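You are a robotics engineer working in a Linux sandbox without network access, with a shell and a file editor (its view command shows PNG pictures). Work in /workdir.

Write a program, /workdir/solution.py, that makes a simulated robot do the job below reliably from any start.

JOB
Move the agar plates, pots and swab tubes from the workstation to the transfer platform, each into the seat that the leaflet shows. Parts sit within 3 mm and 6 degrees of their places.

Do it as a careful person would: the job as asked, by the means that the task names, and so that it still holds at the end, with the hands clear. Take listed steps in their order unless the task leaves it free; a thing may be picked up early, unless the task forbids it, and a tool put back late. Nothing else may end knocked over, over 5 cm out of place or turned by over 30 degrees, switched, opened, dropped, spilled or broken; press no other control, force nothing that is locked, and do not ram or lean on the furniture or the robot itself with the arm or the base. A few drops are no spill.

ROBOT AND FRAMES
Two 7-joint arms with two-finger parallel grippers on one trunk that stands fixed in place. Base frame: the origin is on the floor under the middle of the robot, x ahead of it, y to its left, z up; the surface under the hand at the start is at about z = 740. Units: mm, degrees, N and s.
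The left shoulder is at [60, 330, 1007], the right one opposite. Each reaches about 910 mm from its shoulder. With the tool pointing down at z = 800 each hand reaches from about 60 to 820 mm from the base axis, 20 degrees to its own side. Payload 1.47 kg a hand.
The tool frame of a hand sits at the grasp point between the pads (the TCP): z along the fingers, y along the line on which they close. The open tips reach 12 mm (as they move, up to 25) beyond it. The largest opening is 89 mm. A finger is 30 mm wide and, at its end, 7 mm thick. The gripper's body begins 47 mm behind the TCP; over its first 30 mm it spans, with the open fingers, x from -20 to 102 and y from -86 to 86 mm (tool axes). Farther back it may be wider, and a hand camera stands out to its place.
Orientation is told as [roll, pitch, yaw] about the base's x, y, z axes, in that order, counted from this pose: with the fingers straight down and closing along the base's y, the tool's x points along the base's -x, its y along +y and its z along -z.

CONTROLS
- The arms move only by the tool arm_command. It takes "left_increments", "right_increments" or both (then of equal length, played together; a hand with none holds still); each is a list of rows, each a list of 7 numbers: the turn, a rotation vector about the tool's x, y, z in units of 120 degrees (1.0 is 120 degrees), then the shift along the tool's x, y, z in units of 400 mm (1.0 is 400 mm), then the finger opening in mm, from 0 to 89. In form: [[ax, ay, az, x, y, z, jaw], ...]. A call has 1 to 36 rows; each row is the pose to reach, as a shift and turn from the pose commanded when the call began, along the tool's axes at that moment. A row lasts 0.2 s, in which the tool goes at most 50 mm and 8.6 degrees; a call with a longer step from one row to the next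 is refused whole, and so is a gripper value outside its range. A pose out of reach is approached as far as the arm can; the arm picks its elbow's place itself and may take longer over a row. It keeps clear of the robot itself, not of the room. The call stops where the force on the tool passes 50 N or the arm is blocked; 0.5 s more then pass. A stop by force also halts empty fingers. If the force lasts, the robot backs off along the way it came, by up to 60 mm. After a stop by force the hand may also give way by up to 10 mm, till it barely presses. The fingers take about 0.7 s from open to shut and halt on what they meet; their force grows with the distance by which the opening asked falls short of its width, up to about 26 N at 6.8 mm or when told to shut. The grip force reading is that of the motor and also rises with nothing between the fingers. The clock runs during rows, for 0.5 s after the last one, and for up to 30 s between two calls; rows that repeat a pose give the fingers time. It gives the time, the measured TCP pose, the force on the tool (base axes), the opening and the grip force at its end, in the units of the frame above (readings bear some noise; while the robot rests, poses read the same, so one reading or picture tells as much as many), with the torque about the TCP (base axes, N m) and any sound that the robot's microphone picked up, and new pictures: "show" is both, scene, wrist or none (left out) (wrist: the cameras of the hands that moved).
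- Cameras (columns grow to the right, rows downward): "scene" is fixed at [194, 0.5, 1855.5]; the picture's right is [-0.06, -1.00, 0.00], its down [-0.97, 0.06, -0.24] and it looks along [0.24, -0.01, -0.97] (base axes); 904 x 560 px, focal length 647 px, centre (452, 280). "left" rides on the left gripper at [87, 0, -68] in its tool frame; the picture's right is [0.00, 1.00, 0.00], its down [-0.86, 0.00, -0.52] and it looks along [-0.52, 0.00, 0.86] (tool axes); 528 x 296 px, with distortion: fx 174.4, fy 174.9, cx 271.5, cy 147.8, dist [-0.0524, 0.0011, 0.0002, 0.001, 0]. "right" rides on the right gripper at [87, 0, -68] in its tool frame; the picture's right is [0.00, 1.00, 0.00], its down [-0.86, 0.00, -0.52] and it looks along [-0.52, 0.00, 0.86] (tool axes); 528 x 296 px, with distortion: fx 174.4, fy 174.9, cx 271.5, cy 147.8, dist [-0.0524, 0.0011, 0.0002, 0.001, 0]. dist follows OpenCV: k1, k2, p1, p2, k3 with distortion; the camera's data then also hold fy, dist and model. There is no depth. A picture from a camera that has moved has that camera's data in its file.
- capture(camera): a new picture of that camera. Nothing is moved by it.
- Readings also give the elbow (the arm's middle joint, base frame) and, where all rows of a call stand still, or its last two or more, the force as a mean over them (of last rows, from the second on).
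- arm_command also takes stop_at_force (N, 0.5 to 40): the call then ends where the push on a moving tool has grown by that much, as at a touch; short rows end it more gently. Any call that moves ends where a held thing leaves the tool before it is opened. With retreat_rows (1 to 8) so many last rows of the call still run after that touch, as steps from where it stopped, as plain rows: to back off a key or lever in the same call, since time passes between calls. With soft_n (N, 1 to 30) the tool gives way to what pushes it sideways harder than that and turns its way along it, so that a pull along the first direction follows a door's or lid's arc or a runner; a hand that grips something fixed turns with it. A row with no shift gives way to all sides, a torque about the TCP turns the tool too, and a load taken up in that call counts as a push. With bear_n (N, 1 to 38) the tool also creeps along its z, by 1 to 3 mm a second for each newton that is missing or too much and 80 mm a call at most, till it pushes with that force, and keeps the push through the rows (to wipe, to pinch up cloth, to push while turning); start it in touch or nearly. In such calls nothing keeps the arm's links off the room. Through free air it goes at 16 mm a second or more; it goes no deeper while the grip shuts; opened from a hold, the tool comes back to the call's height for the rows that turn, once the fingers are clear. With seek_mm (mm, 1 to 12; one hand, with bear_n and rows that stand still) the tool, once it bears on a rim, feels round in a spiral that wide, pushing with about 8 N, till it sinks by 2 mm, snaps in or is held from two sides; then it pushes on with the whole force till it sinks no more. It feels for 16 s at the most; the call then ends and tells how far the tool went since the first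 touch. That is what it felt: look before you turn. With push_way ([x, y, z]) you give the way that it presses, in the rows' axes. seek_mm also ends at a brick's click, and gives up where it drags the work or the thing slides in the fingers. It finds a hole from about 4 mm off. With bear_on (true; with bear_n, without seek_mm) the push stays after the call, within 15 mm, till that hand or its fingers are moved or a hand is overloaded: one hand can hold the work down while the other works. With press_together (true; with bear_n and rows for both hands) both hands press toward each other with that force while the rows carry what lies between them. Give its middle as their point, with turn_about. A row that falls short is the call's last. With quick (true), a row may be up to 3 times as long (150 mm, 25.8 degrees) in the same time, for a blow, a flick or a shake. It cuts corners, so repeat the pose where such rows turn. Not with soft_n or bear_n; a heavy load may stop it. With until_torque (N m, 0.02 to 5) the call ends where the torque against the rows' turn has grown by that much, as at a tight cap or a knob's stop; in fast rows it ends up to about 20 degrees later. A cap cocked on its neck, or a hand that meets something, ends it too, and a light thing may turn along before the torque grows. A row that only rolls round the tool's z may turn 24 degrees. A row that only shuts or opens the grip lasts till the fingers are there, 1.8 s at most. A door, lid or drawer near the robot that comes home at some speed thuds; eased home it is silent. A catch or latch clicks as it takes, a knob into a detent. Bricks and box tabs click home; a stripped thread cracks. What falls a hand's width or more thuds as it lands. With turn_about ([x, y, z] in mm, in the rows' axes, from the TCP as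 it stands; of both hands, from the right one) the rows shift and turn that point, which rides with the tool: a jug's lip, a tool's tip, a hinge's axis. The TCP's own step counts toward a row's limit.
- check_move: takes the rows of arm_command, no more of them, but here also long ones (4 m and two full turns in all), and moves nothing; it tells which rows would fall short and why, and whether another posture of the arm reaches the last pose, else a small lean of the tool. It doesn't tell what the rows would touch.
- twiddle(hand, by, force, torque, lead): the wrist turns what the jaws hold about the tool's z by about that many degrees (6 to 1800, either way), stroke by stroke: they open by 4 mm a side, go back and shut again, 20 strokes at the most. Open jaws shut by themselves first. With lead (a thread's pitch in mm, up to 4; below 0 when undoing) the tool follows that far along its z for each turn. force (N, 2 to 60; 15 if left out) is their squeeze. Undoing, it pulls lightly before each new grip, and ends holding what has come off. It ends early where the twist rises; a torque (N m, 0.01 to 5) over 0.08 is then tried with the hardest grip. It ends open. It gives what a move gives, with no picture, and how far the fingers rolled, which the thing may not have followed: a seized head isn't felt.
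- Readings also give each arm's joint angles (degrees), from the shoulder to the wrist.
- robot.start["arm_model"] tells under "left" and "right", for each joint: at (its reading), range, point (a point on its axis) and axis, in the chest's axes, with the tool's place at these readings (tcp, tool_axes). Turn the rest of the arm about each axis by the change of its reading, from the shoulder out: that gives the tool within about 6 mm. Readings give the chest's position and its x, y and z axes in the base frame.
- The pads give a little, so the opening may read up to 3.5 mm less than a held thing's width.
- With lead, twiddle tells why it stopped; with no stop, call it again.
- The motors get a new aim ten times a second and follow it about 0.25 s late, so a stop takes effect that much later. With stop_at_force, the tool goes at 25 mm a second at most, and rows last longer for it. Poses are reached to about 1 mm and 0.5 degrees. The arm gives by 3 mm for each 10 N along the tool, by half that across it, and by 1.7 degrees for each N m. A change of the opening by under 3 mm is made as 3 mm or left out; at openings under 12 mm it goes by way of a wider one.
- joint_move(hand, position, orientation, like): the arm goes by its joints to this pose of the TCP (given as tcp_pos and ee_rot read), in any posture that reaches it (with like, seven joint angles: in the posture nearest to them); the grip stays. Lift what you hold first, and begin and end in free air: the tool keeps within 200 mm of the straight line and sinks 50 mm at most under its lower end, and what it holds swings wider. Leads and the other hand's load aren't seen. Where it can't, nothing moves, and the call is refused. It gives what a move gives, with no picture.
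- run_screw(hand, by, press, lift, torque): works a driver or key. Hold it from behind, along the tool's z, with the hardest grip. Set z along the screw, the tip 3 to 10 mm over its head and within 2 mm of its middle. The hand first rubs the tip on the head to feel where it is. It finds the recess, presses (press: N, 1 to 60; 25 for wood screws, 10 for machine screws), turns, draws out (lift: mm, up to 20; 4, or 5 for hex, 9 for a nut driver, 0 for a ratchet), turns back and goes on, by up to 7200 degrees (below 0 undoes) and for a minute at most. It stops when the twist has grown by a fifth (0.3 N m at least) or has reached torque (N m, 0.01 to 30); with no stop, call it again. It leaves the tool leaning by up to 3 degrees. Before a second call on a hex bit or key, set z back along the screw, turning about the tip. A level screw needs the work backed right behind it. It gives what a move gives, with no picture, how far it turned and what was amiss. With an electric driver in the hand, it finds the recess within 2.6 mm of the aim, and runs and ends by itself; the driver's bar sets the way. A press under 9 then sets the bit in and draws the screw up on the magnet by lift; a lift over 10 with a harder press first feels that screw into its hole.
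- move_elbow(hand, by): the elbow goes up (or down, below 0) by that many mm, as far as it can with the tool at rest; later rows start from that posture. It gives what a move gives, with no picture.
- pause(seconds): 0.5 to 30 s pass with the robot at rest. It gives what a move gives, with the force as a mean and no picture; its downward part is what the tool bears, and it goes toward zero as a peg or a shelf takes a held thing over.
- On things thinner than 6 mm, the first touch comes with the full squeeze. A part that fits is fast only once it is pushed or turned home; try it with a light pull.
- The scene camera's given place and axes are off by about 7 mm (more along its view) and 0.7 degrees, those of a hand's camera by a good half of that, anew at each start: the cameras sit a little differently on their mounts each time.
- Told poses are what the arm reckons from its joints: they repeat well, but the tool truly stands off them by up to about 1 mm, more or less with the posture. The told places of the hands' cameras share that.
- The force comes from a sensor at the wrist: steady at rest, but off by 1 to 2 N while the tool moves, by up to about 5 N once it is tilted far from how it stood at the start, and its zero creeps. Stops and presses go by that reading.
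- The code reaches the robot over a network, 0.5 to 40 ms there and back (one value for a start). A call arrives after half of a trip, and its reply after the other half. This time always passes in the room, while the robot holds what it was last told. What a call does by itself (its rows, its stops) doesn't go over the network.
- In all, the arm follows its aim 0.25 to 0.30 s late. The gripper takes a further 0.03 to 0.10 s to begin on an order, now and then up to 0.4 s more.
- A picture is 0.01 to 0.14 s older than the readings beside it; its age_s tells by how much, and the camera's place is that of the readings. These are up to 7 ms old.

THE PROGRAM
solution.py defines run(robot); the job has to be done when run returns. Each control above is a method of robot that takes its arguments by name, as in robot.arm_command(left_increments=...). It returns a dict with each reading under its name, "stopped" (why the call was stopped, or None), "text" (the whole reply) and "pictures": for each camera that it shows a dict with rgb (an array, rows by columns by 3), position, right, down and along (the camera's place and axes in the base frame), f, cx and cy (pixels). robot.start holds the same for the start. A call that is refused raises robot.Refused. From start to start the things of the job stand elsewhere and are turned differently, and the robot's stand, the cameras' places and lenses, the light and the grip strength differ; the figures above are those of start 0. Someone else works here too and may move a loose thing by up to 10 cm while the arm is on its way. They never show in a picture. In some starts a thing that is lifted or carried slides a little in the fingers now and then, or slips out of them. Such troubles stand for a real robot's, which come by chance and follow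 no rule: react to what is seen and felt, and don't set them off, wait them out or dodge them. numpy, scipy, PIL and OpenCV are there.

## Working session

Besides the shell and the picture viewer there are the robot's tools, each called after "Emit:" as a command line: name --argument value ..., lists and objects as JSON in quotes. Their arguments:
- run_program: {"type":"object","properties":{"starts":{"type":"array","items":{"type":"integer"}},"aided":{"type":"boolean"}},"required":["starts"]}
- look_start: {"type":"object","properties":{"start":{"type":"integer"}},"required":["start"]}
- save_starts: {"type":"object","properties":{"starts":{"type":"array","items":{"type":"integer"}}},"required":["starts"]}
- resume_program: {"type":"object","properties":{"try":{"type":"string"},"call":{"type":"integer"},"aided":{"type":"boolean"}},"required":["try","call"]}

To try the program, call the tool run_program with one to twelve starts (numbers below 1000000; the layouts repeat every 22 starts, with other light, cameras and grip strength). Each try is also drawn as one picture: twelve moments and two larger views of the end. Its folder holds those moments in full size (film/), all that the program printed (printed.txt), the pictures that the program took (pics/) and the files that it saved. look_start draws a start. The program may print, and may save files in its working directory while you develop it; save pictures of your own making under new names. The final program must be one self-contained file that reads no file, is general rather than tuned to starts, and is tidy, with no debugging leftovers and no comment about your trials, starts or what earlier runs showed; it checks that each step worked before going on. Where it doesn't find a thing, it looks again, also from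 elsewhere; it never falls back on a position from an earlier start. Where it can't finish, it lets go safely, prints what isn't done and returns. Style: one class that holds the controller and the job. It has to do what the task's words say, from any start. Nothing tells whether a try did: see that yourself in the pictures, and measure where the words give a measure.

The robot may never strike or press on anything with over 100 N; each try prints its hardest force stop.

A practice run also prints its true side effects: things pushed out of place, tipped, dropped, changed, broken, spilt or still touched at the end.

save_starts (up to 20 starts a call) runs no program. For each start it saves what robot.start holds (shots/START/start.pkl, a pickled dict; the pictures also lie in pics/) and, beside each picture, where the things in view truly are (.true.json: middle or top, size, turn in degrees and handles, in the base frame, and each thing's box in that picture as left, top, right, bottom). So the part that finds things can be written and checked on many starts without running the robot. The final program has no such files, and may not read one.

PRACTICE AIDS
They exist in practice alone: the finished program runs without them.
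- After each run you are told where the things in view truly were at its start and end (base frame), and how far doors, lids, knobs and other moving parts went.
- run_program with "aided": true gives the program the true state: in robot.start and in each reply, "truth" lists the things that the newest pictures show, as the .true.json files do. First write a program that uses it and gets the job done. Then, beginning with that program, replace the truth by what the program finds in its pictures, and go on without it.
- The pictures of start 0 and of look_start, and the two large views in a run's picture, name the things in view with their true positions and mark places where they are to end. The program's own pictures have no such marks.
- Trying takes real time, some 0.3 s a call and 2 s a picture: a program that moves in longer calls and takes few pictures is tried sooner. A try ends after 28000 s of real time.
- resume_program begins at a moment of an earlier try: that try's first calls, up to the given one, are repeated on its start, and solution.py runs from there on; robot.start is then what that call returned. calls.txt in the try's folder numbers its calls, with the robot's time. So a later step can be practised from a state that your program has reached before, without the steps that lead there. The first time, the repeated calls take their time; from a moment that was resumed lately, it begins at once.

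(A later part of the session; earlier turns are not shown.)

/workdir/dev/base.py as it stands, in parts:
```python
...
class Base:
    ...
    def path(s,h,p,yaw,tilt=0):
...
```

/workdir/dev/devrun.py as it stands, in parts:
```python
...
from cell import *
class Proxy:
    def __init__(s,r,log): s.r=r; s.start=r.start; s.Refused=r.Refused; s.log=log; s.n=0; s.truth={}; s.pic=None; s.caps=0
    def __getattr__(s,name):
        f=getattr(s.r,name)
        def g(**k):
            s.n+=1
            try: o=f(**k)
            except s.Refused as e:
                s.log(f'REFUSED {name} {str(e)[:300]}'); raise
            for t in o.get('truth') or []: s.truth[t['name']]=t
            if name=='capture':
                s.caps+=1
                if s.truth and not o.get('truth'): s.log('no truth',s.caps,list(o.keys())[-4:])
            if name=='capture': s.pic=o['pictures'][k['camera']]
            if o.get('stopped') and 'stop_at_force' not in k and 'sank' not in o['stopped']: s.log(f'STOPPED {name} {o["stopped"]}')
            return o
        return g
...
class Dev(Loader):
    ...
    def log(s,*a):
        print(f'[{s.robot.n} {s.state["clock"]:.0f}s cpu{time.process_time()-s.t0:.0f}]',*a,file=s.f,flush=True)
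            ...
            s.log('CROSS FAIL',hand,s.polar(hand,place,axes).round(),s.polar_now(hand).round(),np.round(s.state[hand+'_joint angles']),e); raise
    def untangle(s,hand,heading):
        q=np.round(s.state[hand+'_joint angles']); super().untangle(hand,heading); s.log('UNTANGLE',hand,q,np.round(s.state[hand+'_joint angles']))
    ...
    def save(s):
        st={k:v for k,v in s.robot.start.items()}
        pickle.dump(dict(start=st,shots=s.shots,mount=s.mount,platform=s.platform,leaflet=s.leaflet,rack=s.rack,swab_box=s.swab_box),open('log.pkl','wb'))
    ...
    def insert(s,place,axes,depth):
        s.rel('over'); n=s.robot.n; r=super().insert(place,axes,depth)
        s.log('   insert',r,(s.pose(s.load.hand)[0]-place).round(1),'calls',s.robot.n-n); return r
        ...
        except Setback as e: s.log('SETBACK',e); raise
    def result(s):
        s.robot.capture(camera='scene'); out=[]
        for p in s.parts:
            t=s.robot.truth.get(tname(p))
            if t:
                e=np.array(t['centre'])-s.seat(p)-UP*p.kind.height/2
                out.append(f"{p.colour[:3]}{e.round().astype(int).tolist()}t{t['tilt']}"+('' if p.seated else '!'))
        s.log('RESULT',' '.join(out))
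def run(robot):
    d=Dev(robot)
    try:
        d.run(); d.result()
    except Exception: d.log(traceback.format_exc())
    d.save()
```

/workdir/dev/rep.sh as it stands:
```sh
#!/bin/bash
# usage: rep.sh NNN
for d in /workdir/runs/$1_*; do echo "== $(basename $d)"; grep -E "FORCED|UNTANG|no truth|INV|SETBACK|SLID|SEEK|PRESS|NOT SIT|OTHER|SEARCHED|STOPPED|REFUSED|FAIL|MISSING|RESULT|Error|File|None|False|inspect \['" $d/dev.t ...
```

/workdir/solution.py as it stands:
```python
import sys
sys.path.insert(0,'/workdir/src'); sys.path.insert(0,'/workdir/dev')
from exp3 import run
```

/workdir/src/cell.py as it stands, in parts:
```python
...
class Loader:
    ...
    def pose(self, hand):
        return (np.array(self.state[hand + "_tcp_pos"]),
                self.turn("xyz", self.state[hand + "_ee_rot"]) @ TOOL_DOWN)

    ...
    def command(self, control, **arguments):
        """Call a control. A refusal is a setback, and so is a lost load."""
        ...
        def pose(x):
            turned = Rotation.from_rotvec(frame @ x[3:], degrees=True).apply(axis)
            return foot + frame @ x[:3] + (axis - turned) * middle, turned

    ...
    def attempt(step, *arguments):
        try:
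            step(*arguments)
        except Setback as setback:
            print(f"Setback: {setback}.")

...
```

```bash
cd /workdir; sed 's/ cpu[0-9]*//' runs/017_start1/dev.txt | grep -vE "calib|sight|over rel|insert True" | cut -c1-150 | sed -n 12,75p
```

```text
[46 85s]    pink swab tube: err [-0.3 -0.6 -0.1] tilt 0/0 steady n4
[46 85s] PLAN purple agar plate [611.  99. 745.] ('right', 0, 'spin 160 merit 10.7 play 18', 'seat')
[56 119s] STOPPED arm_command stopped in row 1 (right hand): the held thing left the tool; the commanded pose is now the measured one
[56 119s] CROSS FAIL right [ -3. 498. 847.   0.   0.  73.] [ 37. 697. 876.  -0.   0. 122.] [35. 54.  5. 50. -4. 75. 60.] the purple agar plate slipped
[56 119s] SETBACK the purple agar plate slipped out of the fingers
[59 128s]   SEARCHED 21 purple agar plate: err [-0.4 -1.6 -0.6] tilt 0/0 steady n1 [613.0, 100.0, 754.0]
[59 128s] PLAN purple agar plate [613.  98. 745.] ('right', 0, 'spin 150 merit 10.5 play 18', 'seat')
[73 157s]    SEEK
[77 167s] PLAN yellow agar plate [781. 203. 742.] ('left', 15, 'spin 176 merit 10.7 play 18', array([380., -90., 739.]))
[92 194s] PLAN yellow agar plate [380. -92. 739.] ('right', 62, 'spin 100 merit 9.6 play 18', array([380., -90., 786.]))
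[108 228s]   SEARCHED 31 yellow agar plate: err [-0.1 -0.3 -0.6] tilt 0/180 steady INV n1 [375.0, -46.0, 748.0]
[108 228s] PLAN yellow agar plate [375. -46. 739.] ('right', 62, 'spin 110 merit 9.5 play 18', array([380., -90., 786.]))
[111 239s] UNTANGLE right [-62. -65. 112. 103.   6.  82. 115.] [ 37.  -1.   7. 117.   0.  64. 114.]
[126 266s]   SEARCHED 34 yellow agar plate: err [ 0.1 -1.3 -0.6] tilt 0/0 steady n1 [379.0, -45.0, 748.0]
[126 266s] PLAN yellow agar plate [379. -46. 739.] ('right', 0, 'spin 110 merit 11.0 play 18', 'seat')
[140 288s] PLAN red agar plate [547. -39. 744.] ('right', 0, 'spin -85 merit 6.5 play 18', array([380., -90., 739.]))
[155 317s] PLAN red agar plate [381. -92. 739.] ('right', 0, 'spin 100 merit 11.0 play 18', 'seat')
[170 336s] PLAN brown agar plate [620. 230. 745.] ('right', 62, 'spin 170 merit 6.8 play 18', array([380., -90., 786.]))
[188 371s]   SEARCHED 47 brown agar plate: err [ 0.6 -1.4 -0.8] tilt 12/180 ASKEW INV n2 [371.0, -49.0, 748.0]
[188 371s] PLAN brown agar plate [371. -49. 739.] ('right', 0, 'spin -78 merit 9.9 play 18', array([380., -90., 739.]))
[202 394s] PLAN brown agar plate [380. -94. 739.] ('right', 62, 'spin 100 merit 9.6 play 18', array([380., -90., 786.]))
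[207 400s] SETBACK the brown agar plate is not where it was
[229 442s]   SEARCHED 61 brown agar plate: err [365.7 396.1  21.8] tilt 90/180 ASKEW n2 [380.0, -95.0, 748.0]
[229 442s] PLAN brown agar plate [754. 301. 770.] None
[229 442s] PLAN orange pot [755. 312. 739.] ('left', 0, 'spin 230 merit 9.0 play 18', array([380., -90., 739.]))
[243 474s] UNTANGLE left [ -7.  47.  72. 109. -51.  64. -84.] [  44.   -1.    9.  117.    0.   64. -117.]
[249 480s] PLAN brown agar plate [754. 301. 770.] ('left', 60, 'spin 348 merit 4.6 play 18', array([350.,  60., 739.]))
[249 480s] CROSS FAIL left [ -3. 664. 867.  12. -29. 355.] [-53. 528. 877.   0.   0.  63.] [  43.   17.   10.  111.   -4.   52. -115.] the left hand f
[249 480s] SETBACK the left hand finds no clear way
[249 480s] PLAN brown agar plate [754. 301. 770.] ('left', 60, 'spin 348 merit 0.6 play 18', array([350.,  60., 739.]))
[249 480s] CROSS FAIL left [ -3. 664. 867.  12. -29. 355.] [-53. 528. 877.   0.   0.  63.] [  43.   17.   10.  111.   -4.   52. -115.] the left hand f
[249 480s] SETBACK the left hand finds no clear way
[249 480s] PLAN brown agar plate [754. 301. 770.] ('left', -90, 'spin 178 merit 11.0 play 18', array([353.,  53., 768.]))
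[251 494s] SETBACK the brown agar plate is not where it was
[282 552s]   SEARCHED 77 brown agar plate: err [344.  -96.3  16.2] tilt 90/180 ASKEW n3 [380.0, -95.0, 748.0]
[282 552s] PLAN brown agar plate [ 719. -197.  764.] None
[282 552s] PLAN green pot [ 715. -187.  739.] ('right', 0, 'spin 150 merit 11.0 play 18', array([350.,  60., 739.]))
[297 580s] PLAN brown agar plate [ 719. -197.  764.] ('right', 90, 'spin 229 merit 9.8 play 18', array([ 378., -248.,  768.]))
[299 584s] SETBACK the brown agar plate is not where it was
[326 636s]   SEARCHED 93 brown agar plate: err [190.4 -95.4  73.5] tilt 90/180 ASKEW n2 [380.0, -95.0, 748.0]
[326 636s] PLAN brown agar plate [ 564. -195.  821.] ('right', 60, 'spin 214 merit 10.7 play 18', array([ 380., -240.,  739.]))
[330 647s] PLAN brown agar plate [ 588. -183.  821.] ('right', 90, 'spin 0 merit 5.5 play 18', array([ 378., -248.,  768.]))
[333 656s] SETBACK the brown agar plate is not where it was
[390 769s] UNTANGLE left [ 62.   6. -86. 116.   7.  64. 115.] [  5.  -1. -26. 118.  -1.  63. 121.]
[392 770s]   SEARCHED 119 brown agar plate: MISSING [380.0, -95.0, 748.0]
[392 770s] SETBACK the brown agar plate was not found
[396 780s] UNTANGLE right [-71. -28.  81. 128.  40.  48. -28.] [ 10.  -1.   6. 118.  -0.  63.   0.]
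[450 880s]   SEARCHED 143 brown agar plate: err [-23.1 148.8  18.4] tilt 90/180 ASKEW n4 [380.0, -95.0, 748.0]
[450 880s] PLAN brown agar plate [364.  57. 766.] None
[450 880s] PLAN green pot [352.  58. 739.] ('right', 0, 'spin 120 merit 11.0 play 18', array([ 380., -240.,  739.]))
[455 895s] UNTANGLE right [-57. -74.  78. 114.  71.  94.  67.] [ 50.  -1.   4. 118.   0.  63. 113.]
[469 914s] PLAN blue pot [522.  57. 745.] ('right', 0, 'spin 100 merit 11.0 play 18', 'seat')
[484 938s] PLAN orange pot [385. -90. 753.] ('right', 0, 'spin -177 merit 10.8 play 18', array([380., -90., 739.]))
[497 959s] PLAN orange pot [379. -85. 753.] ('right', 0, 'spin -38 merit 10.8 play 18', array([380., -90., 739.]))
[510 986s] PLAN orange pot [379. -85. 753.] ('right', 0, 'spin -74 merit 10.7 play 18', array([380., -90., 739.]))
[523 1011s] PLAN orange pot [378. -84. 753.] ('right', 0, 'spin -77 merit 10.7 play 18', array([380., -90., 739.]))
[536 1036s] PLAN orange pot [379. -84. 752.] ('right', 0, 'spin -73 merit 10.8 play 18', array([380., -90., 739.]))
[549 1060s] PLAN orange pot [378. -88. 753.] ('right', 0, 'spin -27 merit 10.7 play 18', array([380., -90., 739.]))
[562 1087s] PLAN orange pot [379. -85. 753.] ('right', 0, 'spin -39 merit 10.8 play 18', array([380., -90., 739.]))
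[575 1115s] PLAN orange pot [379. -85. 753.] ('right', 0, 'spin -72 merit 10.7 play 18', array([380., -90., 739.]))
[588 1140s] PLAN orange pot [379. -84. 753.] ('right', 0, 'spin -65 merit 10.7 play 18', array([380., -90., 739.]))
[601 1166s] PLAN orange pot [380. -84. 753.] ('right', 0, 'spin -85 merit 10.7 play 18', array([380., -90., 739.]))
[614 1191s] PLAN orange pot [379. -84. 753.] ('right', 0, 'spin -75 merit 10.8 play 18', array([380., -90., 739.]))
[627 1216s] PLAN orange pot [378. -87. 753.] ('right', 0, 'spin -83 merit 10.7 play 18', array([380., -90., 739.]))
```

```bash
cd /workdir; cp src/cell.py solution.py; sed 's/ cpu[0-9]*//' runs/017_start2/dev.txt | grep -vE "calib|sight|over rel|insert True" | cut -c1-150 | sed -n 51,75p
```

```text
[257 484s] PLAN green pot [477. 279. 760.] ('right', 90, 'spin 347 merit 10.7 play 18', array([388., -65., 761.]))
[273 513s] PLAN green pot [389. -64. 762.] ('right', 60, 'spin 280 merit 10.1 play 18', array([380., -30., 740.]))
[288 534s] PLAN green pot [378. -29. 740.] ('right', 0, 'spin 210 merit 11.0 play 18', 'seat')
[303 559s] PLAN green swab tube [729. 151. 746.] ('right', 35, 'spin 200 merit 10.2 play 18', 'seat')
[318 591s] PLAN black swab tube [728. 195. 746.] ('right', 35, 'spin 220 merit 8.9 play 18', 'seat')
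[322 598s] PLAN black swab tube [734. 189. 746.] ('right', 35, 'spin 220 merit 8.8 play 18', 'seat')
[324 600s] PLAN black swab tube [729. 195. 746.] ('right', 35, 'spin 220 merit 8.8 play 18', 'seat')
[335 625s] UNTANGLE right [-122.  -68.  101.   64.   31.   93.   95.] [  3.  -1.   8. 117.   0.  64. 111.]
[341 633s] PLAN pink swab tube [729. 106. 746.] ('right', 25, 'spin 210 merit 10.8 play 18', 'seat')
[354 656s]    SEEK
[361 691s] UNTANGLE right [ -36.   41.   75.   97.  -41.   76. -118.] [  11.   -1.   10.  117.    0.   64. -140.]
[365 696s] inspect []
[367 699s] RESULT pur[-1, 0, 0]t0 yel[0, 0, 0]t0 red[1, -1, 0]t0 bro[0, -1, 0]t0 blu[0, 0, 0]t0 ora[0, 0, 0]t0 gre[1, 0, 0]t0 gre[0, -1, 0]t0 bla[1, 0
```

Emit:
run_program --starts '[26,28]'

```text
start 26: the program ran to its end; ended at 483 s after 243 calls; force stops 0; side effects: none; picture: runs/018_start26/film.png
truly, at the start (base frame, mm): brown agar plate middle [551.0, 331.0, 748.0], turned -13.0 degrees; red agar plate middle [846.0, 123.0, 748.0], turned 0.0 degrees; yellow agar plate middle [460.0, 255.0, 751.0], turned 64.0 degrees; purple agar plate middle [588.0, 153.0, 754.0], turned -32.0 degrees; green-capped pot middle [651.0, -45.0, 779.0], turned -14.0 degrees; orange-capped pot middle [534.0, -11.0, 781.0], turned 112.0 degrees; blue-capped pot middle [780.0, 301.0, 775.0], turned -59.0 degrees; pink-capped swab tube middle [729.0, 5.0, 788.0], turned -90.0 degrees; black-capped swab tube middle [729.0, 95.0, 788.0], turned -90.0 degrees; green-capped swab tube middle [729.0, 50.0, 788.0], turned -90.0 degrees
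truly, at the end (base frame, mm): brown agar plate middle [557.0, -117.0, 800.0], turned -13.0 degrees; red agar plate middle [557.0, -195.0, 800.0], turned 180.0 degrees; yellow agar plate middle [556.0, -274.0, 800.0], turned 13.0 degrees; purple agar plate middle [557.0, -351.0, 800.0], turned -72.0 degrees; green-capped pot middle [644.0, -108.0, 827.0], turned 67.0 degrees; orange-capped pot middle [645.0, -171.0, 827.0], turned 92.0 degrees; blue-capped pot middle [644.0, -235.0, 827.0], turned -139.0 degrees; pink-capped swab tube middle [644.0, -289.0, 834.0], turned -119.0 degrees; black-capped swab tube middle [644.0, -330.0, 834.0], turned -120.0 degrees; green-capped swab tube middle [644.0, -369.0, 834.0], turned -120.0 degrees
Done: all parts are in their seats.

start 28: the program ran to its end; ended at 2616 s after 1169 calls; force stops 0; side effects: none; picture: runs/018_start28/film.png
truly, at the start (base frame, mm): brown agar plate middle [684.0, -25.0, 754.0], turned -174.0 degrees; red agar plate middle [410.0, 12.0, 748.0], turned 86.0 degrees; yellow agar plate middle [603.0, 116.0, 748.0], turned 62.0 degrees; purple agar plate middle [750.0, 103.0, 748.0], turned 171.0 degrees; green-capped pot middle [923.0, -182.0, 775.0], turned -100.0 degrees; orange-capped pot middle [876.0, -86.0, 775.0], turned -25.0 degrees; blue-capped pot middle [641.0, -118.0, 781.0], turned 50.0 degrees; pink-capped swab tube middle [729.0, -195.0, 788.0], turned -90.0 degrees; black-capped swab tube middle [729.0, -105.0, 788.0], turned -90.0 degrees; green-capped swab tube middle [729.0, -150.0, 788.0], turned -90.0 degrees; box of swabs middle [919.0, 180.0, 780.0], turned -88.0 degrees
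truly, at the end (base frame, mm): brown agar plate middle [557.0, -317.0, 800.0], turned 166.0 degrees; red agar plate middle [557.0, -395.0, 800.0], turned 32.0 degrees; yellow agar plate middle [557.0, -473.0, 800.0], turned -101.0 degrees; purple agar plate middle [558.0, -552.0, 800.0], turned -170.0 degrees; green-capped pot middle [643.0, -309.0, 827.0], turned 151.0 degrees; orange-capped pot middle [644.0, -372.0, 827.0], turned -165.0 degrees; blue-capped pot middle [644.0, -434.0, 827.0], turned 20.0 degrees; pink-capped swab tube middle [643.0, -490.0, 834.0], turned -121.0 degrees; black-capped swab tube middle [491.0, -491.0, 747.0], turned -170.0 degrees; green-capped swab tube middle [644.0, -570.0, 834.0], turned -119.0 degrees
Setback: no way to take the orange pot was found.
Setback: the black swab tube slipped out of the fingers.
Setback: no way to take the black swab tube was found.
Setback: no way to take the black swab tube was found.
Setback: no way to take the black swab tube was found.
Setback: the black swab tube is not where it was.
Setback: no way to take the black swab tube was found.
Setback: the black swab tube was not found.
Setback: no way to take the black swab tube was found.
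Setback: no way to take the black swab tube was found.
Setback: no way to take the black swab tube was found.
Setback: the black swab tube is not where it was.
Setback: no way to take the black swab tube was found.
Setback: no way to take the black swab tube was found.
Setback: the black swab tube was not found.
Setback: no way to take the black swab tube was found.
Setback: no way to take the black swab tube was found.
Setback: no way to take the black swab tube was found.
Setback: no way to take the black swab tube was found.
Setback: no way to take the black swab tube was found.
Setback: the black swab tube was not found.
Setback: no way to take the black swab tube was found.
Setback: no way to take the black swab tube was found.
Setback: no way to take the black swab tube was found.
Setback: no way to take the black swab tube was found.
Setback: no way to take the black swab tube was found.
Setback: no way to take the black swab tube was found.
Setback: no way to take the black swab tube was found.
Setback: no way to take the black swab tube was found.
Setback: no way to take the black swab tube was found.
Setback: no way to take the black swab tube was found.
Setback: the black swab tube is not where it was.
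Not done: not in their seats are black swab tube.
```

View /workdir/runs/018_start28/film.png

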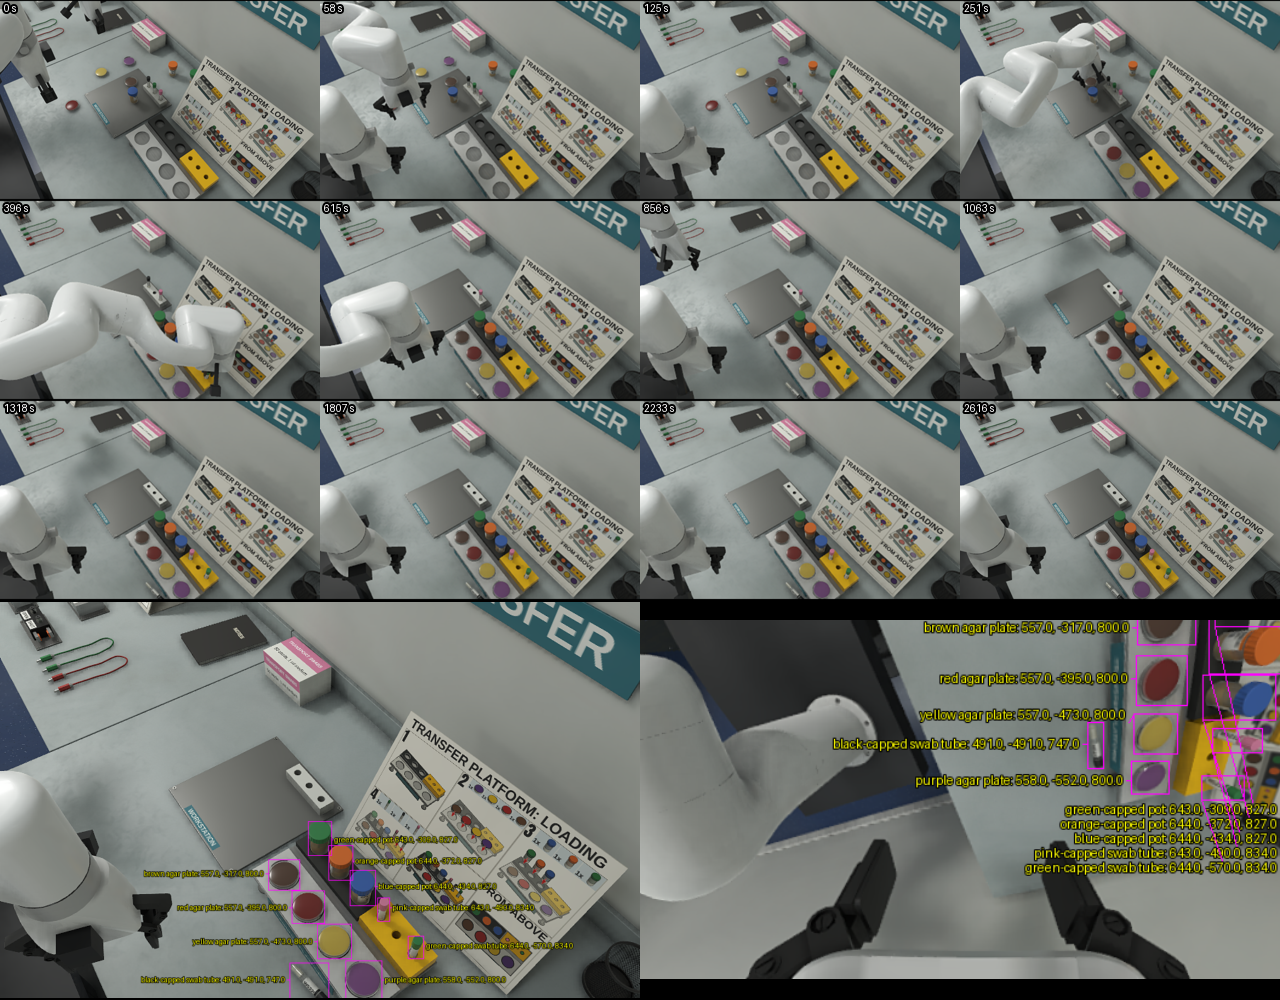

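```bash
cd /workdir; ls runs/018_start28 runs/018_start28/film; ls runs/018_start28/pics | wc -l; grep -n "left the tool" runs/018_start28/calls.txt | cut -c1-300; head -3 runs/018_start28/calls.txt | cut -c1-250; cat dev/off.py dev/cover.py dev/kin.py dev/sh.py
```

```text
runs/018_start28:
calls.txt
film
film.png
pics
printed.txt
solution.py

runs/018_start28/film:
00_0s.png
01_58s.png
02_125s.png
03_251s.png
04_396s.png
05_615s.png
06_856s.png
07_1063s.png
08_1318s.png
09_1807s.png
10_2233s.png
11_2616s.png
890
1 4.1 s arm_command
2 6.3 s arm_command
3 6.3 s capture
import sys,pickle,numpy as np,time
sys.path.insert(0,'/workdir/src'); sys.path.insert(0,'/workdir/dev')
from cell import *
from devrun import tname
np.set_printoptions(suppress=True,linewidth=160)
class R:
    Refused=KeyError
    def capture(s,camera): return {'pictures':{camera:s.pic}}
def load(d):
    L=pickle.load(open(d+'/log.pkl','rb')); r=R(); r.start=L['start']; c=Loader(r); c.L=L
    c.mount=L['mount']; c.platform=L['platform']; c.leaflet=L['leaflet']; c.rack=L['rack']; c.swab_box=L['swab_box']
    if c.platform is not None: c.table=c.platform[2]
    c.parts=[Record(name=f"{colour} {kind.name}", kind=kind, colour=colour, seat=seat,foot=None, axis=UP, steady=False, sights=[], last=None, seated=False,staged=False,failures=[],absent=[],dropped=False,inverted=False) for kind in KINDS for colour,seat in zip(kind.colours[::-1],kind.seats[::-1])]
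    return c
def view(c,i):
    s=c.L['shots'][i]; c.robot.pic=s['pic']; c.state=s['st']; v=c.look(s['h']); v.n=i; v.truth=s['truth']; return v
def err(c,p,T):
    t=T.get(tname(p))
    if p.foot is None: return f'{p.name}: MISSING'
    m=p.foot+p.axis*p.kind.height/2
    return f'{p.name}: err {(m-t["centre"]).round(1)} tilt {c.angle(p.axis,UP):.0f}/{t["tilt"]} {"steady" if p.steady else "ASKEW"} {[b.view.n for b in p.sights]}'
import sys; sys.path.insert(0,'/workdir/dev')
from off import *
def world(r,shot=18):
    c=load(r); c.overview=[view(c,i) for i in range(19)]; T=c.L['shots'][shot]['truth']
    for p in c.parts:
        t=T[tname(p)]; p.foot=np.array(t['centre'])-UP*p.kind.height/2; p.steady=True
    c.state=c.L['start']; return c
def show(m): return m and (m.load.hand[0],m.load.lean,m.load.height,'spin %.0f merit %.1f play %d'%(m.pick.spin,m.pick.merit,m.pick.play),'seat' if m.seats else (m.foot.round().tolist(),m.axis.round(2).tolist()))
import sys,glob; sys.path.insert(0,'/workdir/dev')
from cover import *
import cell,os; V=os.environ.get('V')
class K(Loader):
    def play(s,hand,places,axes,settle=0,**o):
        s.parked.discard(hand); st=s.state=dict(s.state); st[hand+'_tcp_pos']=places[-1]
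        st[hand+'_ee_rot']=Rotation.from_matrix(axes[-1]@TOOL_DOWN).as_euler('xyz',degrees=True)
        h=s.polar(hand,places[-1],axes[-1])[5]; st[hand+'_joint angles']=[0,0,0,0,0,60,(h-180)*(1 if hand=='left' else -1)]
        st[hand+'_width']=s.jaw[hand] or s.w; s.rowsn+=len(places); return False
    def route(s,hand,a,b,*x):
        r=super().route(hand,a,b,*x)
        if s.load and r and V: s.out.append(str([(int(q[1]),int(q[2]-s.table)) for q in r[1:-1]])+'\n')
        return r
    def raise_elbow(s,hand): pass
    def pick(s,load,stance): s.w=load.width; return super().pick(load,stance)
    def insert(s,place,axes,depth): s.play(s.load.hand,place[None],axes[None]); return True
    def sight(s,*a): return True
    def look(s,h): return None
    def in_seat(s,*a): return True
    def follow(s,*a): return True
    def search(s,p): raise Setback('lost')
    def plan(s,part,*a,**k):
        m=super().plan(part,*a,**k); s.out.append(f"{part.colour[:3]}:"+(f"{m.load.hand[0]}{m.load.lean}{'' if m.seats else 's'}" if m else 'NONE')); return m
    def attempt(s,step,*a):
        try: step(*a)
        except Setback as e:
            if 'lost' not in str(e): s.out.append(f'!{e}')
def kin(r):
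    c=world(r); c.__class__=K; c.out=[]; c.rowsn=0; T=c.L['shots'][18]['truth']
    for p in c.parts:
        t=T[tname(p)]
        if t['tilt']>45:
            p.axis=RING[8]; p.foot=np.array(t['centre'])+2*UP-p.axis*35.5
        p.steady=t['tilt']<2
    c.park('right'); c.park('left'); return c
if __name__=='__main__':
    for r in sys.argv[1:]:
        c=kin(r); t=time.time()
        for p in c.parts: c.load_part(p)
        print(r[5:],' '.join(c.out),'rows',c.rowsn,'cpu',round(time.time()-t),flush=True)
import sys,pickle,numpy as np,cv2
sys.path.insert(0,'/workdir/dev')
from mont import mont
L=pickle.load(open(sys.argv[1]+'/log.pkl','rb'))
idx=eval(sys.argv[2]) if len(sys.argv)>2 else range(len(L['shots']))
ims=[]
for i in idx:
    if i>=len(L['shots']): break
    im=L['shots'][i]['pic']['rgb'].copy(); cv2.putText(im,f"{i}{L['shots'][i]['h'][0]}",(4,16),0,0.55,(255,0,0),2); ims.append(im)
mont(ims,'/workdir/v/m.png',int(sys.argv[3]) if len(sys.argv)>3 else 3,float(sys.argv[4]) if len(sys.argv)>4 else 1)
```

```bash
cd /workdir; python - <<'E'
import re
s=open('dev/devrun.py').read()
s=s.replace("            s.n+=1\n","            s.n+=1\n            if s.n==CAP: raise RuntimeError('call cap')\n")
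s=s.replace("class Proxy:","CAP=620\nclass Proxy:")
s=s.replace("""    def untangle(s,hand,heading):""","""    def command(s,control,**a):
        l=s.load
        try: super().command(control,**a)
        except Setback as e:
            if l and not s.load: s.log('SLIP',l.part.name,'from',np.round(s.p0),'at',s.pose(l.hand)[0].round(),'t %.1f'%(s.state['clock']-s.t1),s.state['stopped'] and s.state['stopped'][:16])
            raise
    def set_jaw(s,hand,width):
        super().set_jaw(hand,width); s.p0=s.pose(hand)[0]; s.t1=s.state['clock']
    def untangle(s,hand,heading):""")
s=s.replace("""    except Exception: d.log(traceback.format_exc())
    d.save()""","""    except Exception: d.log(traceback.format_exc()[-600:])
    d.save()""")
s=s.replace("""    def result(s):""","""    def attempt(s,step,*a):
        try: step(*a)
        except Setback as e:
            if step!=s.advance: s.log('SETBACK2',e)
    def result(s):""")
open('dev/devrun.py','w').write(s)
E
cat > dev/wrap.sh <<'E'
#!/bin/bash
printf "import sys\nsys.path.insert(0,'/workdir/src'); sys.path.insert(0,'/workdir/dev')\nfrom $1 import run\n" > /workdir/solution.py
E
chmod +x dev/wrap.sh; dev/wrap.sh devrun; sed -i 's/FORCED|/FORCED|SLIP|/; s/|CROSS FAIL//' dev/rep.sh; df -h /workdir | tail -1; du -sh runs
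```

```text
/dev/vda        252G  3.1G   79G   4% /
1.7G	runs
```

Emit:
run_program --starts '[44,47,49,51,52,53,54,55,56,57]' --aided true

```text
start 44: the program ran to its end; ended at 427 s after 224 calls; force stops 0; side effects: none; picture: runs/019_start44/film.png
truly, at the start (base frame, mm): brown agar plate middle [366.0, 58.0, 748.0], turned 52.0 degrees; red agar plate middle [636.0, 176.0, 754.0], turned -70.0 degrees; yellow agar plate middle [576.0, 70.0, 754.0], turned 123.0 degrees; purple agar plate middle [626.0, 305.0, 748.0], turned -77.0 degrees; green-capped pot middle [440.0, 297.0, 775.0], turned 116.0 degrees; orange-capped pot middle [394.0, 168.0, 775.0], turned 165.0 degrees; blue-capped pot middle [711.0, 260.0, 775.0], turned 170.0 degrees; pink-capped swab tube middle [729.0, 5.0, 788.0], turned -90.0 degrees; black-capped swab tube middle [729.0, 95.0, 788.0], turned -90.0 degrees; green-capped swab tube middle [729.0, 50.0, 788.0], turned -90.0 degrees
truly, at the end (base frame, mm): brown agar plate middle [556.0, -118.0, 800.0], turned 22.0 degrees; red agar plate middle [558.0, -195.0, 800.0], turned -80.0 degrees; yellow agar plate middle [557.0, -274.0, 800.0], turned -17.0 degrees; purple agar plate middle [557.0, -351.0, 800.0], turned -179.0 degrees; green-capped pot middle [644.0, -108.0, 827.0], turned 106.0 degrees; orange-capped pot middle [644.0, -172.0, 827.0], turned 125.0 degrees; blue-capped pot middle [644.0, -235.0, 827.0], turned 81.0 degrees; pink-capped swab tube middle [644.0, -289.0, 834.0], turned -120.0 degrees; black-capped swab tube middle [644.0, -330.0, 834.0], turned -117.0 degrees; green-capped swab tube middle [645.0, -370.0, 834.0], turned -120.0 degrees
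Done: all parts are in their seats.

start 47: the program ran to its end; ended at 473 s after 252 calls; force stops 0; side effects: none; picture: runs/019_start47/film.png
truly, at the start (base frame, mm): brown agar plate middle [686.0, -11.0, 754.0], turned -174.0 degrees; red agar plate middle [750.0, 115.0, 754.0], turned 86.0 degrees; yellow agar plate middle [568.0, 196.0, 753.0], turned 12.0 degrees; purple agar plate middle [593.0, 27.0, 754.0], turned 2.0 degrees; green-capped pot middle [653.0, 102.0, 781.0], turned 7.0 degrees; orange-capped pot middle [712.0, 288.0, 775.0], turned -178.0 degrees; blue-capped pot middle [656.0, -101.0, 775.0], turned 168.0 degrees; pink-capped swab tube middle [779.0, -45.0, 788.0], turned -90.0 degrees; black-capped swab tube middle [779.0, 45.0, 788.0], turned -90.0 degrees; green-capped swab tube middle [779.0, 0.0, 788.0], turned -90.0 degrees
truly, at the end (base frame, mm): brown agar plate middle [607.0, -168.0, 800.0], turned 26.0 degrees; red agar plate middle [606.0, -245.0, 800.0], turned 17.0 degrees; yellow agar plate middle [607.0, -324.0, 800.0], turned -94.0 degrees; purple agar plate middle [608.0, -402.0, 800.0], turned -147.0 degrees; green-capped pot middle [694.0, -158.0, 827.0], turned 17.0 degrees; orange-capped pot middle [694.0, -222.0, 827.0], turned 102.0 degrees; blue-capped pot middle [694.0, -284.0, 827.0], turned -10.0 degrees; pink-capped swab tube middle [694.0, -340.0, 834.0], turned -110.0 degrees; black-capped swab tube middle [694.0, -379.0, 834.0], turned -120.0 degrees; green-capped swab tube middle [694.0, -419.0, 834.0], turned -120.0 degrees
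Done: all parts are in their seats.

start 49: the program ran to its end; ended at 448 s after 222 calls; force stops 0; side effects: none; picture: runs/019_start49/film.png
truly, at the start (base frame, mm): brown agar plate middle [511.0, 2.0, 754.0], turned -61.0 degrees; red agar plate middle [543.0, 192.0, 754.0], turned 170.0 degrees; yellow agar plate middle [532.0, 314.0, 748.0], turned 64.0 degrees; purple agar plate middle [644.0, 146.0, 754.0], turned -25.0 degrees; green-capped pot middle [648.0, 308.0, 775.0], turned 133.0 degrees; orange-capped pot middle [864.0, 134.0, 775.0], turned 18.0 degrees; blue-capped pot middle [675.0, 57.0, 781.0], turned 174.0 degrees; pink-capped swab tube middle [729.0, 5.0, 788.0], turned -90.0 degrees; black-capped swab tube middle [729.0, 95.0, 788.0], turned -90.0 degrees; green-capped swab tube middle [729.0, 50.0, 788.0], turned -90.0 degrees
truly, at the end (base frame, mm): brown agar plate middle [556.0, -117.0, 800.0], turned -71.0 degrees; red agar plate middle [557.0, -195.0, 800.0], turned 140.0 degrees; yellow agar plate middle [556.0, -273.0, 800.0], turned -97.0 degrees; purple agar plate middle [558.0, -352.0, 800.0], turned -85.0 degrees; green-capped pot middle [644.0, -109.0, 827.0], turned 4.0 degrees; orange-capped pot middle [643.0, -172.0, 827.0], turned -162.0 degrees; blue-capped pot middle [644.0, -234.0, 827.0], turned 154.0 degrees; pink-capped swab tube middle [644.0, -289.0, 834.0], turned -120.0 degrees; black-capped swab tube middle [644.0, -329.0, 834.0], turned -112.0 degrees; green-capped swab tube middle [644.0, -370.0, 834.0], turned -109.0 degrees
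Done: all parts are in their seats.

start 51: the program ran to its end; ended at 433 s after 227 calls; force stops 0; side effects: none; picture: runs/019_start51/film.png
truly, at the start (base frame, mm): brown agar plate middle [618.0, 65.0, 754.0], turned -94.0 degrees; red agar plate middle [883.0, 203.0, 748.0], turned 146.0 degrees; yellow agar plate middle [583.0, 162.0, 754.0], turned -61.0 degrees; purple agar plate middle [333.0, 232.0, 748.0], turned -51.0 degrees; green-capped pot middle [500.0, 347.0, 775.0], turned -144.0 degrees; orange-capped pot middle [647.0, 248.0, 781.0], turned 171.0 degrees; blue-capped pot middle [669.0, 149.0, 781.0], turned -21.0 degrees; pink-capped swab tube middle [729.0, 55.0, 788.0], turned -90.0 degrees; black-capped swab tube middle [729.0, 145.0, 788.0], turned -90.0 degrees; green-capped swab tube middle [729.0, 100.0, 788.0], turned -90.0 degrees
truly, at the end (base frame, mm): brown agar plate middle [557.0, -68.0, 800.0], turned -104.0 degrees; red agar plate middle [556.0, -145.0, 800.0], turned 174.0 degrees; yellow agar plate middle [557.0, -223.0, 800.0], turned -92.0 degrees; purple agar plate middle [557.0, -301.0, 800.0], turned 19.0 degrees; green-capped pot middle [644.0, -58.0, 827.0], turned 75.0 degrees; orange-capped pot middle [644.0, -121.0, 827.0], turned 42.0 degrees; blue-capped pot middle [643.0, -184.0, 827.0], turned -52.0 degrees; pink-capped swab tube middle [644.0, -239.0, 834.0], turned -110.0 degrees; black-capped swab tube middle [644.0, -280.0, 834.0], turned 120.0 degrees; green-capped swab tube middle [645.0, -320.0, 834.0], turned -109.0 degrees
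Done: all parts are in their seats.

start 52: the program ran to its end; ended at 1010 s after 478 calls; force stops 0; side effects: pressed on wallx- with the arm or base; picture: runs/019_start52/film.png
truly, at the start (base frame, mm): brown agar plate middle [614.0, 427.0, 748.0], turned 125.0 degrees; red agar plate middle [536.0, 121.0, 754.0], turned 78.0 degrees; yellow agar plate middle [389.0, 174.0, 748.0], turned 104.0 degrees; purple agar plate middle [533.0, 262.0, 754.0], turned -119.0 degrees; green-capped pot middle [823.0, 92.0, 775.0], turned -120.0 degrees; orange-capped pot middle [647.0, 186.0, 781.0], turned 38.0 degrees; blue-capped pot middle [748.0, 327.0, 781.0], turned -147.0 degrees; pink-capped swab tube middle [729.0, 105.0, 788.0], turned -90.0 degrees; black-capped swab tube middle [729.0, 195.0, 788.0], turned -90.0 degrees; green-capped swab tube middle [729.0, 150.0, 788.0], turned -90.0 degrees; leaflet middle [861.0, -172.0, 873.0], turned -94.0 degrees
truly, at the end (base frame, mm): brown agar plate middle [556.0, -18.0, 800.0], turned 46.0 degrees; red agar plate middle [557.0, -95.0, 800.0], turned 102.0 degrees; yellow agar plate middle [557.0, -174.0, 800.0], turned 65.0 degrees; purple agar plate middle [557.0, -251.0, 800.0], turned 165.0 degrees; green-capped pot middle [644.0, -8.0, 827.0], turned -40.0 degrees; orange-capped pot middle [643.0, -72.0, 827.0], turned 126.0 degrees; blue-capped pot middle [643.0, -135.0, 827.0], turned 164.0 degrees; pink-capped swab tube middle [644.0, -189.0, 834.0], turned -110.0 degrees; black-capped swab tube middle [645.0, -229.0, 834.0], turned -13.0 degrees; green-capped swab tube middle [644.0, -270.0, 834.0], turned 140.0 degrees
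Done: all parts are in their seats.

start 53: the program ran to its end; ended at 796 s after 464 calls; force stops 0; side effects: none; picture: runs/019_start53/film.png
truly, at the start (base frame, mm): brown agar plate middle [650.0, 153.0, 754.0], turned 101.0 degrees; red agar plate middle [727.0, 274.0, 754.0], turned 145.0 degrees; yellow agar plate middle [471.0, 282.0, 753.0], turned -65.0 degrees; purple agar plate middle [856.0, 128.0, 748.0], turned -1.0 degrees; green-capped pot middle [556.0, 192.0, 781.0], turned 74.0 degrees; orange-capped pot middle [707.0, -29.0, 775.0], turned 41.0 degrees; blue-capped pot middle [818.0, 203.0, 775.0], turned 84.0 degrees; pink-capped swab tube middle [729.0, 55.0, 788.0], turned -90.0 degrees; black-capped swab tube middle [729.0, 145.0, 788.0], turned -90.0 degrees; green-capped swab tube middle [729.0, 100.0, 788.0], turned -90.0 degrees
truly, at the end (base frame, mm): brown agar plate middle [557.0, -68.0, 800.0], turned 102.0 degrees; red agar plate middle [557.0, -145.0, 800.0], turned 85.0 degrees; yellow agar plate middle [557.0, -223.0, 800.0], turned -156.0 degrees; purple agar plate middle [557.0, -303.0, 800.0], turned 99.0 degrees; green-capped pot middle [643.0, -58.0, 827.0], turned 74.0 degrees; orange-capped pot middle [644.0, -121.0, 827.0], turned 30.0 degrees; blue-capped pot middle [644.0, -184.0, 827.0], turned 14.0 degrees; pink-capped swab tube middle [644.0, -239.0, 834.0], turned -110.0 degrees; black-capped swab tube middle [644.0, -279.0, 834.0], turned 120.0 degrees; green-capped swab tube middle [644.0, -319.0, 834.0], turned -110.0 degrees
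Done: all parts are in their seats.

start 54: the program ran to its end; ended at 464 s after 253 calls; force stops 0; side effects: none; picture: runs/019_start54/film.png
truly, at the start (base frame, mm): brown agar plate middle [413.0, -154.0, 748.0], turned 113.0 degrees; red agar plate middle [649.0, 335.0, 748.0], turned 41.0 degrees; yellow agar plate middle [514.0, 253.0, 751.0], turned -63.0 degrees; purple agar plate middle [464.0, -36.0, 748.0], turned 0.0 degrees; green-capped pot middle [606.0, 157.0, 781.0], turned 130.0 degrees; orange-capped pot middle [751.0, -161.0, 775.0], turned 78.0 degrees; blue-capped pot middle [671.0, 36.0, 781.0], turned -137.0 degrees; pink-capped swab tube middle [779.0, 5.0, 788.0], turned -90.0 degrees; black-capped swab tube middle [779.0, 95.0, 788.0], turned -90.0 degrees; green-capped swab tube middle [779.0, 50.0, 788.0], turned -90.0 degrees
truly, at the end (base frame, mm): brown agar plate middle [606.0, -117.0, 800.0], turned 114.0 degrees; red agar plate middle [607.0, -195.0, 800.0], turned -40.0 degrees; yellow agar plate middle [608.0, -274.0, 800.0], turned 110.0 degrees; purple agar plate middle [607.0, -353.0, 800.0], turned -40.0 degrees; green-capped pot middle [693.0, -109.0, 827.0], turned 139.0 degrees; orange-capped pot middle [695.0, -172.0, 827.0], turned 82.0 degrees; blue-capped pot middle [695.0, -234.0, 827.0], turned -157.0 degrees; pink-capped swab tube middle [695.0, -290.0, 834.0], turned -111.0 degrees; black-capped swab tube middle [694.0, -331.0, 834.0], turned 140.0 degrees; green-capped swab tube middle [694.0, -370.0, 834.0], turned -101.0 degrees
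Done: all parts are in their seats.

start 55: the program ran to its end; ended at 935 s after 482 calls; force stops 0; side effects: none; picture: runs/019_start55/film.png
truly, at the start (base frame, mm): brown agar plate middle [527.0, 30.0, 754.0], turned -45.0 degrees; red agar plate middle [676.0, 53.0, 754.0], turned 15.0 degrees; yellow agar plate middle [504.0, 129.0, 751.0], turned 11.0 degrees; purple agar plate middle [671.0, 287.0, 748.0], turned -10.0 degrees; green-capped pot middle [484.0, -176.0, 775.0], turned -135.0 degrees; orange-capped pot middle [763.0, 248.0, 775.0], turned -93.0 degrees; blue-capped pot middle [523.0, 275.0, 775.0], turned 53.0 degrees; pink-capped swab tube middle [779.0, -45.0, 788.0], turned -90.0 degrees; black-capped swab tube middle [779.0, 45.0, 788.0], turned -90.0 degrees; green-capped swab tube middle [779.0, 0.0, 788.0], turned -90.0 degrees
truly, at the end (base frame, mm): yellow agar plate middle [607.0, -323.0, 800.0], turned -88.0 degrees; purple agar plate middle [608.0, -402.0, 800.0], turned -129.0 degrees; orange-capped pot middle [561.0, 45.0, 765.0], turned 170.0 degrees; pink-capped swab tube middle [695.0, -340.0, 834.0], turned -110.0 degrees; black-capped swab tube middle [694.0, -379.0, 834.0], turned -120.0 degrees; green-capped swab tube middle [694.0, -420.0, 834.0], turned -90.0 degrees
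Not done: not in their seats are yellow agar plate, orange pot.

start 56: the program ran to its end; ended at 486 s after 262 calls; force stops 0; side effects: none; picture: runs/019_start56/film.png
truly, at the start (base frame, mm): brown agar plate middle [342.0, -72.0, 748.0], turned -39.0 degrees; red agar plate middle [585.0, 20.0, 754.0], turned -6.0 degrees; yellow agar plate middle [596.0, 253.0, 752.0], turned -88.0 degrees; purple agar plate middle [461.0, 114.0, 752.0], turned 99.0 degrees; green-capped pot middle [900.0, 128.0, 775.0], turned -65.0 degrees; orange-capped pot middle [671.0, 81.0, 781.0], turned 164.0 degrees; blue-capped pot middle [745.0, 259.0, 775.0], turned -169.0 degrees; pink-capped swab tube middle [729.0, 5.0, 788.0], turned -90.0 degrees; black-capped swab tube middle [729.0, 95.0, 788.0], turned -90.0 degrees; green-capped swab tube middle [729.0, 50.0, 788.0], turned -90.0 degrees
truly, at the end (base frame, mm): brown agar plate middle [556.0, -118.0, 800.0], turned -159.0 degrees; red agar plate middle [557.0, -195.0, 800.0], turned -15.0 degrees; yellow agar plate middle [557.0, -273.0, 800.0], turned -171.0 degrees; purple agar plate middle [557.0, -352.0, 800.0], turned -37.0 degrees; green-capped pot middle [643.0, -109.0, 827.0], turned -14.0 degrees; orange-capped pot middle [644.0, -172.0, 827.0], turned 33.0 degrees; blue-capped pot middle [644.0, -234.0, 827.0], turned 11.0 degrees; pink-capped swab tube middle [645.0, -290.0, 834.0], turned -120.0 degrees; black-capped swab tube middle [645.0, -330.0, 834.0], turned -123.0 degrees; green-capped swab tube middle [645.0, -370.0, 834.0], turned -101.0 degrees
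Done: all parts are in their seats.

start 57: the program ran to its end; ended at 942 s after 512 calls; force stops 0; side effects: none; picture: runs/019_start57/film.png
truly, at the start (base frame, mm): brown agar plate middle [331.0, 244.0, 748.0], turned 46.0 degrees; red agar plate middle [602.0, 107.0, 754.0], turned -99.0 degrees; yellow agar plate middle [382.0, -29.0, 748.0], turned -169.0 degrees; purple agar plate middle [881.0, 173.0, 748.0], turned 39.0 degrees; green-capped pot middle [593.0, 373.0, 775.0], turned 10.0 degrees; orange-capped pot middle [833.0, 65.0, 775.0], turned -171.0 degrees; blue-capped pot middle [581.0, 256.0, 781.0], turned 36.0 degrees; pink-capped swab tube middle [729.0, 55.0, 788.0], turned -90.0 degrees; black-capped swab tube middle [729.0, 145.0, 788.0], turned -90.0 degrees; green-capped swab tube middle [729.0, 100.0, 788.0], turned -90.0 degrees; leaflet middle [860.0, -217.0, 873.0], turned -87.0 degrees
truly, at the end (base frame, mm): brown agar plate middle [557.0, -146.0, 800.0], turned -174.0 degrees; red agar plate middle [557.0, -68.0, 800.0], turned -100.0 degrees; yellow agar plate middle [558.0, -224.0, 800.0], turned 162.0 degrees; purple agar plate middle [557.0, -301.0, 800.0], turned -95.0 degrees; green-capped pot middle [644.0, -58.0, 827.0], turned -49.0 degrees; orange-capped pot middle [644.0, -121.0, 827.0], turned 28.0 degrees; blue-capped pot middle [644.0, -184.0, 827.0], turned -4.0 degrees; pink-capped swab tube middle [644.0, -240.0, 834.0], turned -110.0 degrees; black-capped swab tube middle [643.0, -280.0, 834.0], turned 120.0 degrees; green-capped swab tube middle [644.0, -320.0, 834.0], turned -110.0 degrees
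Done: all parts are in their seats.
```

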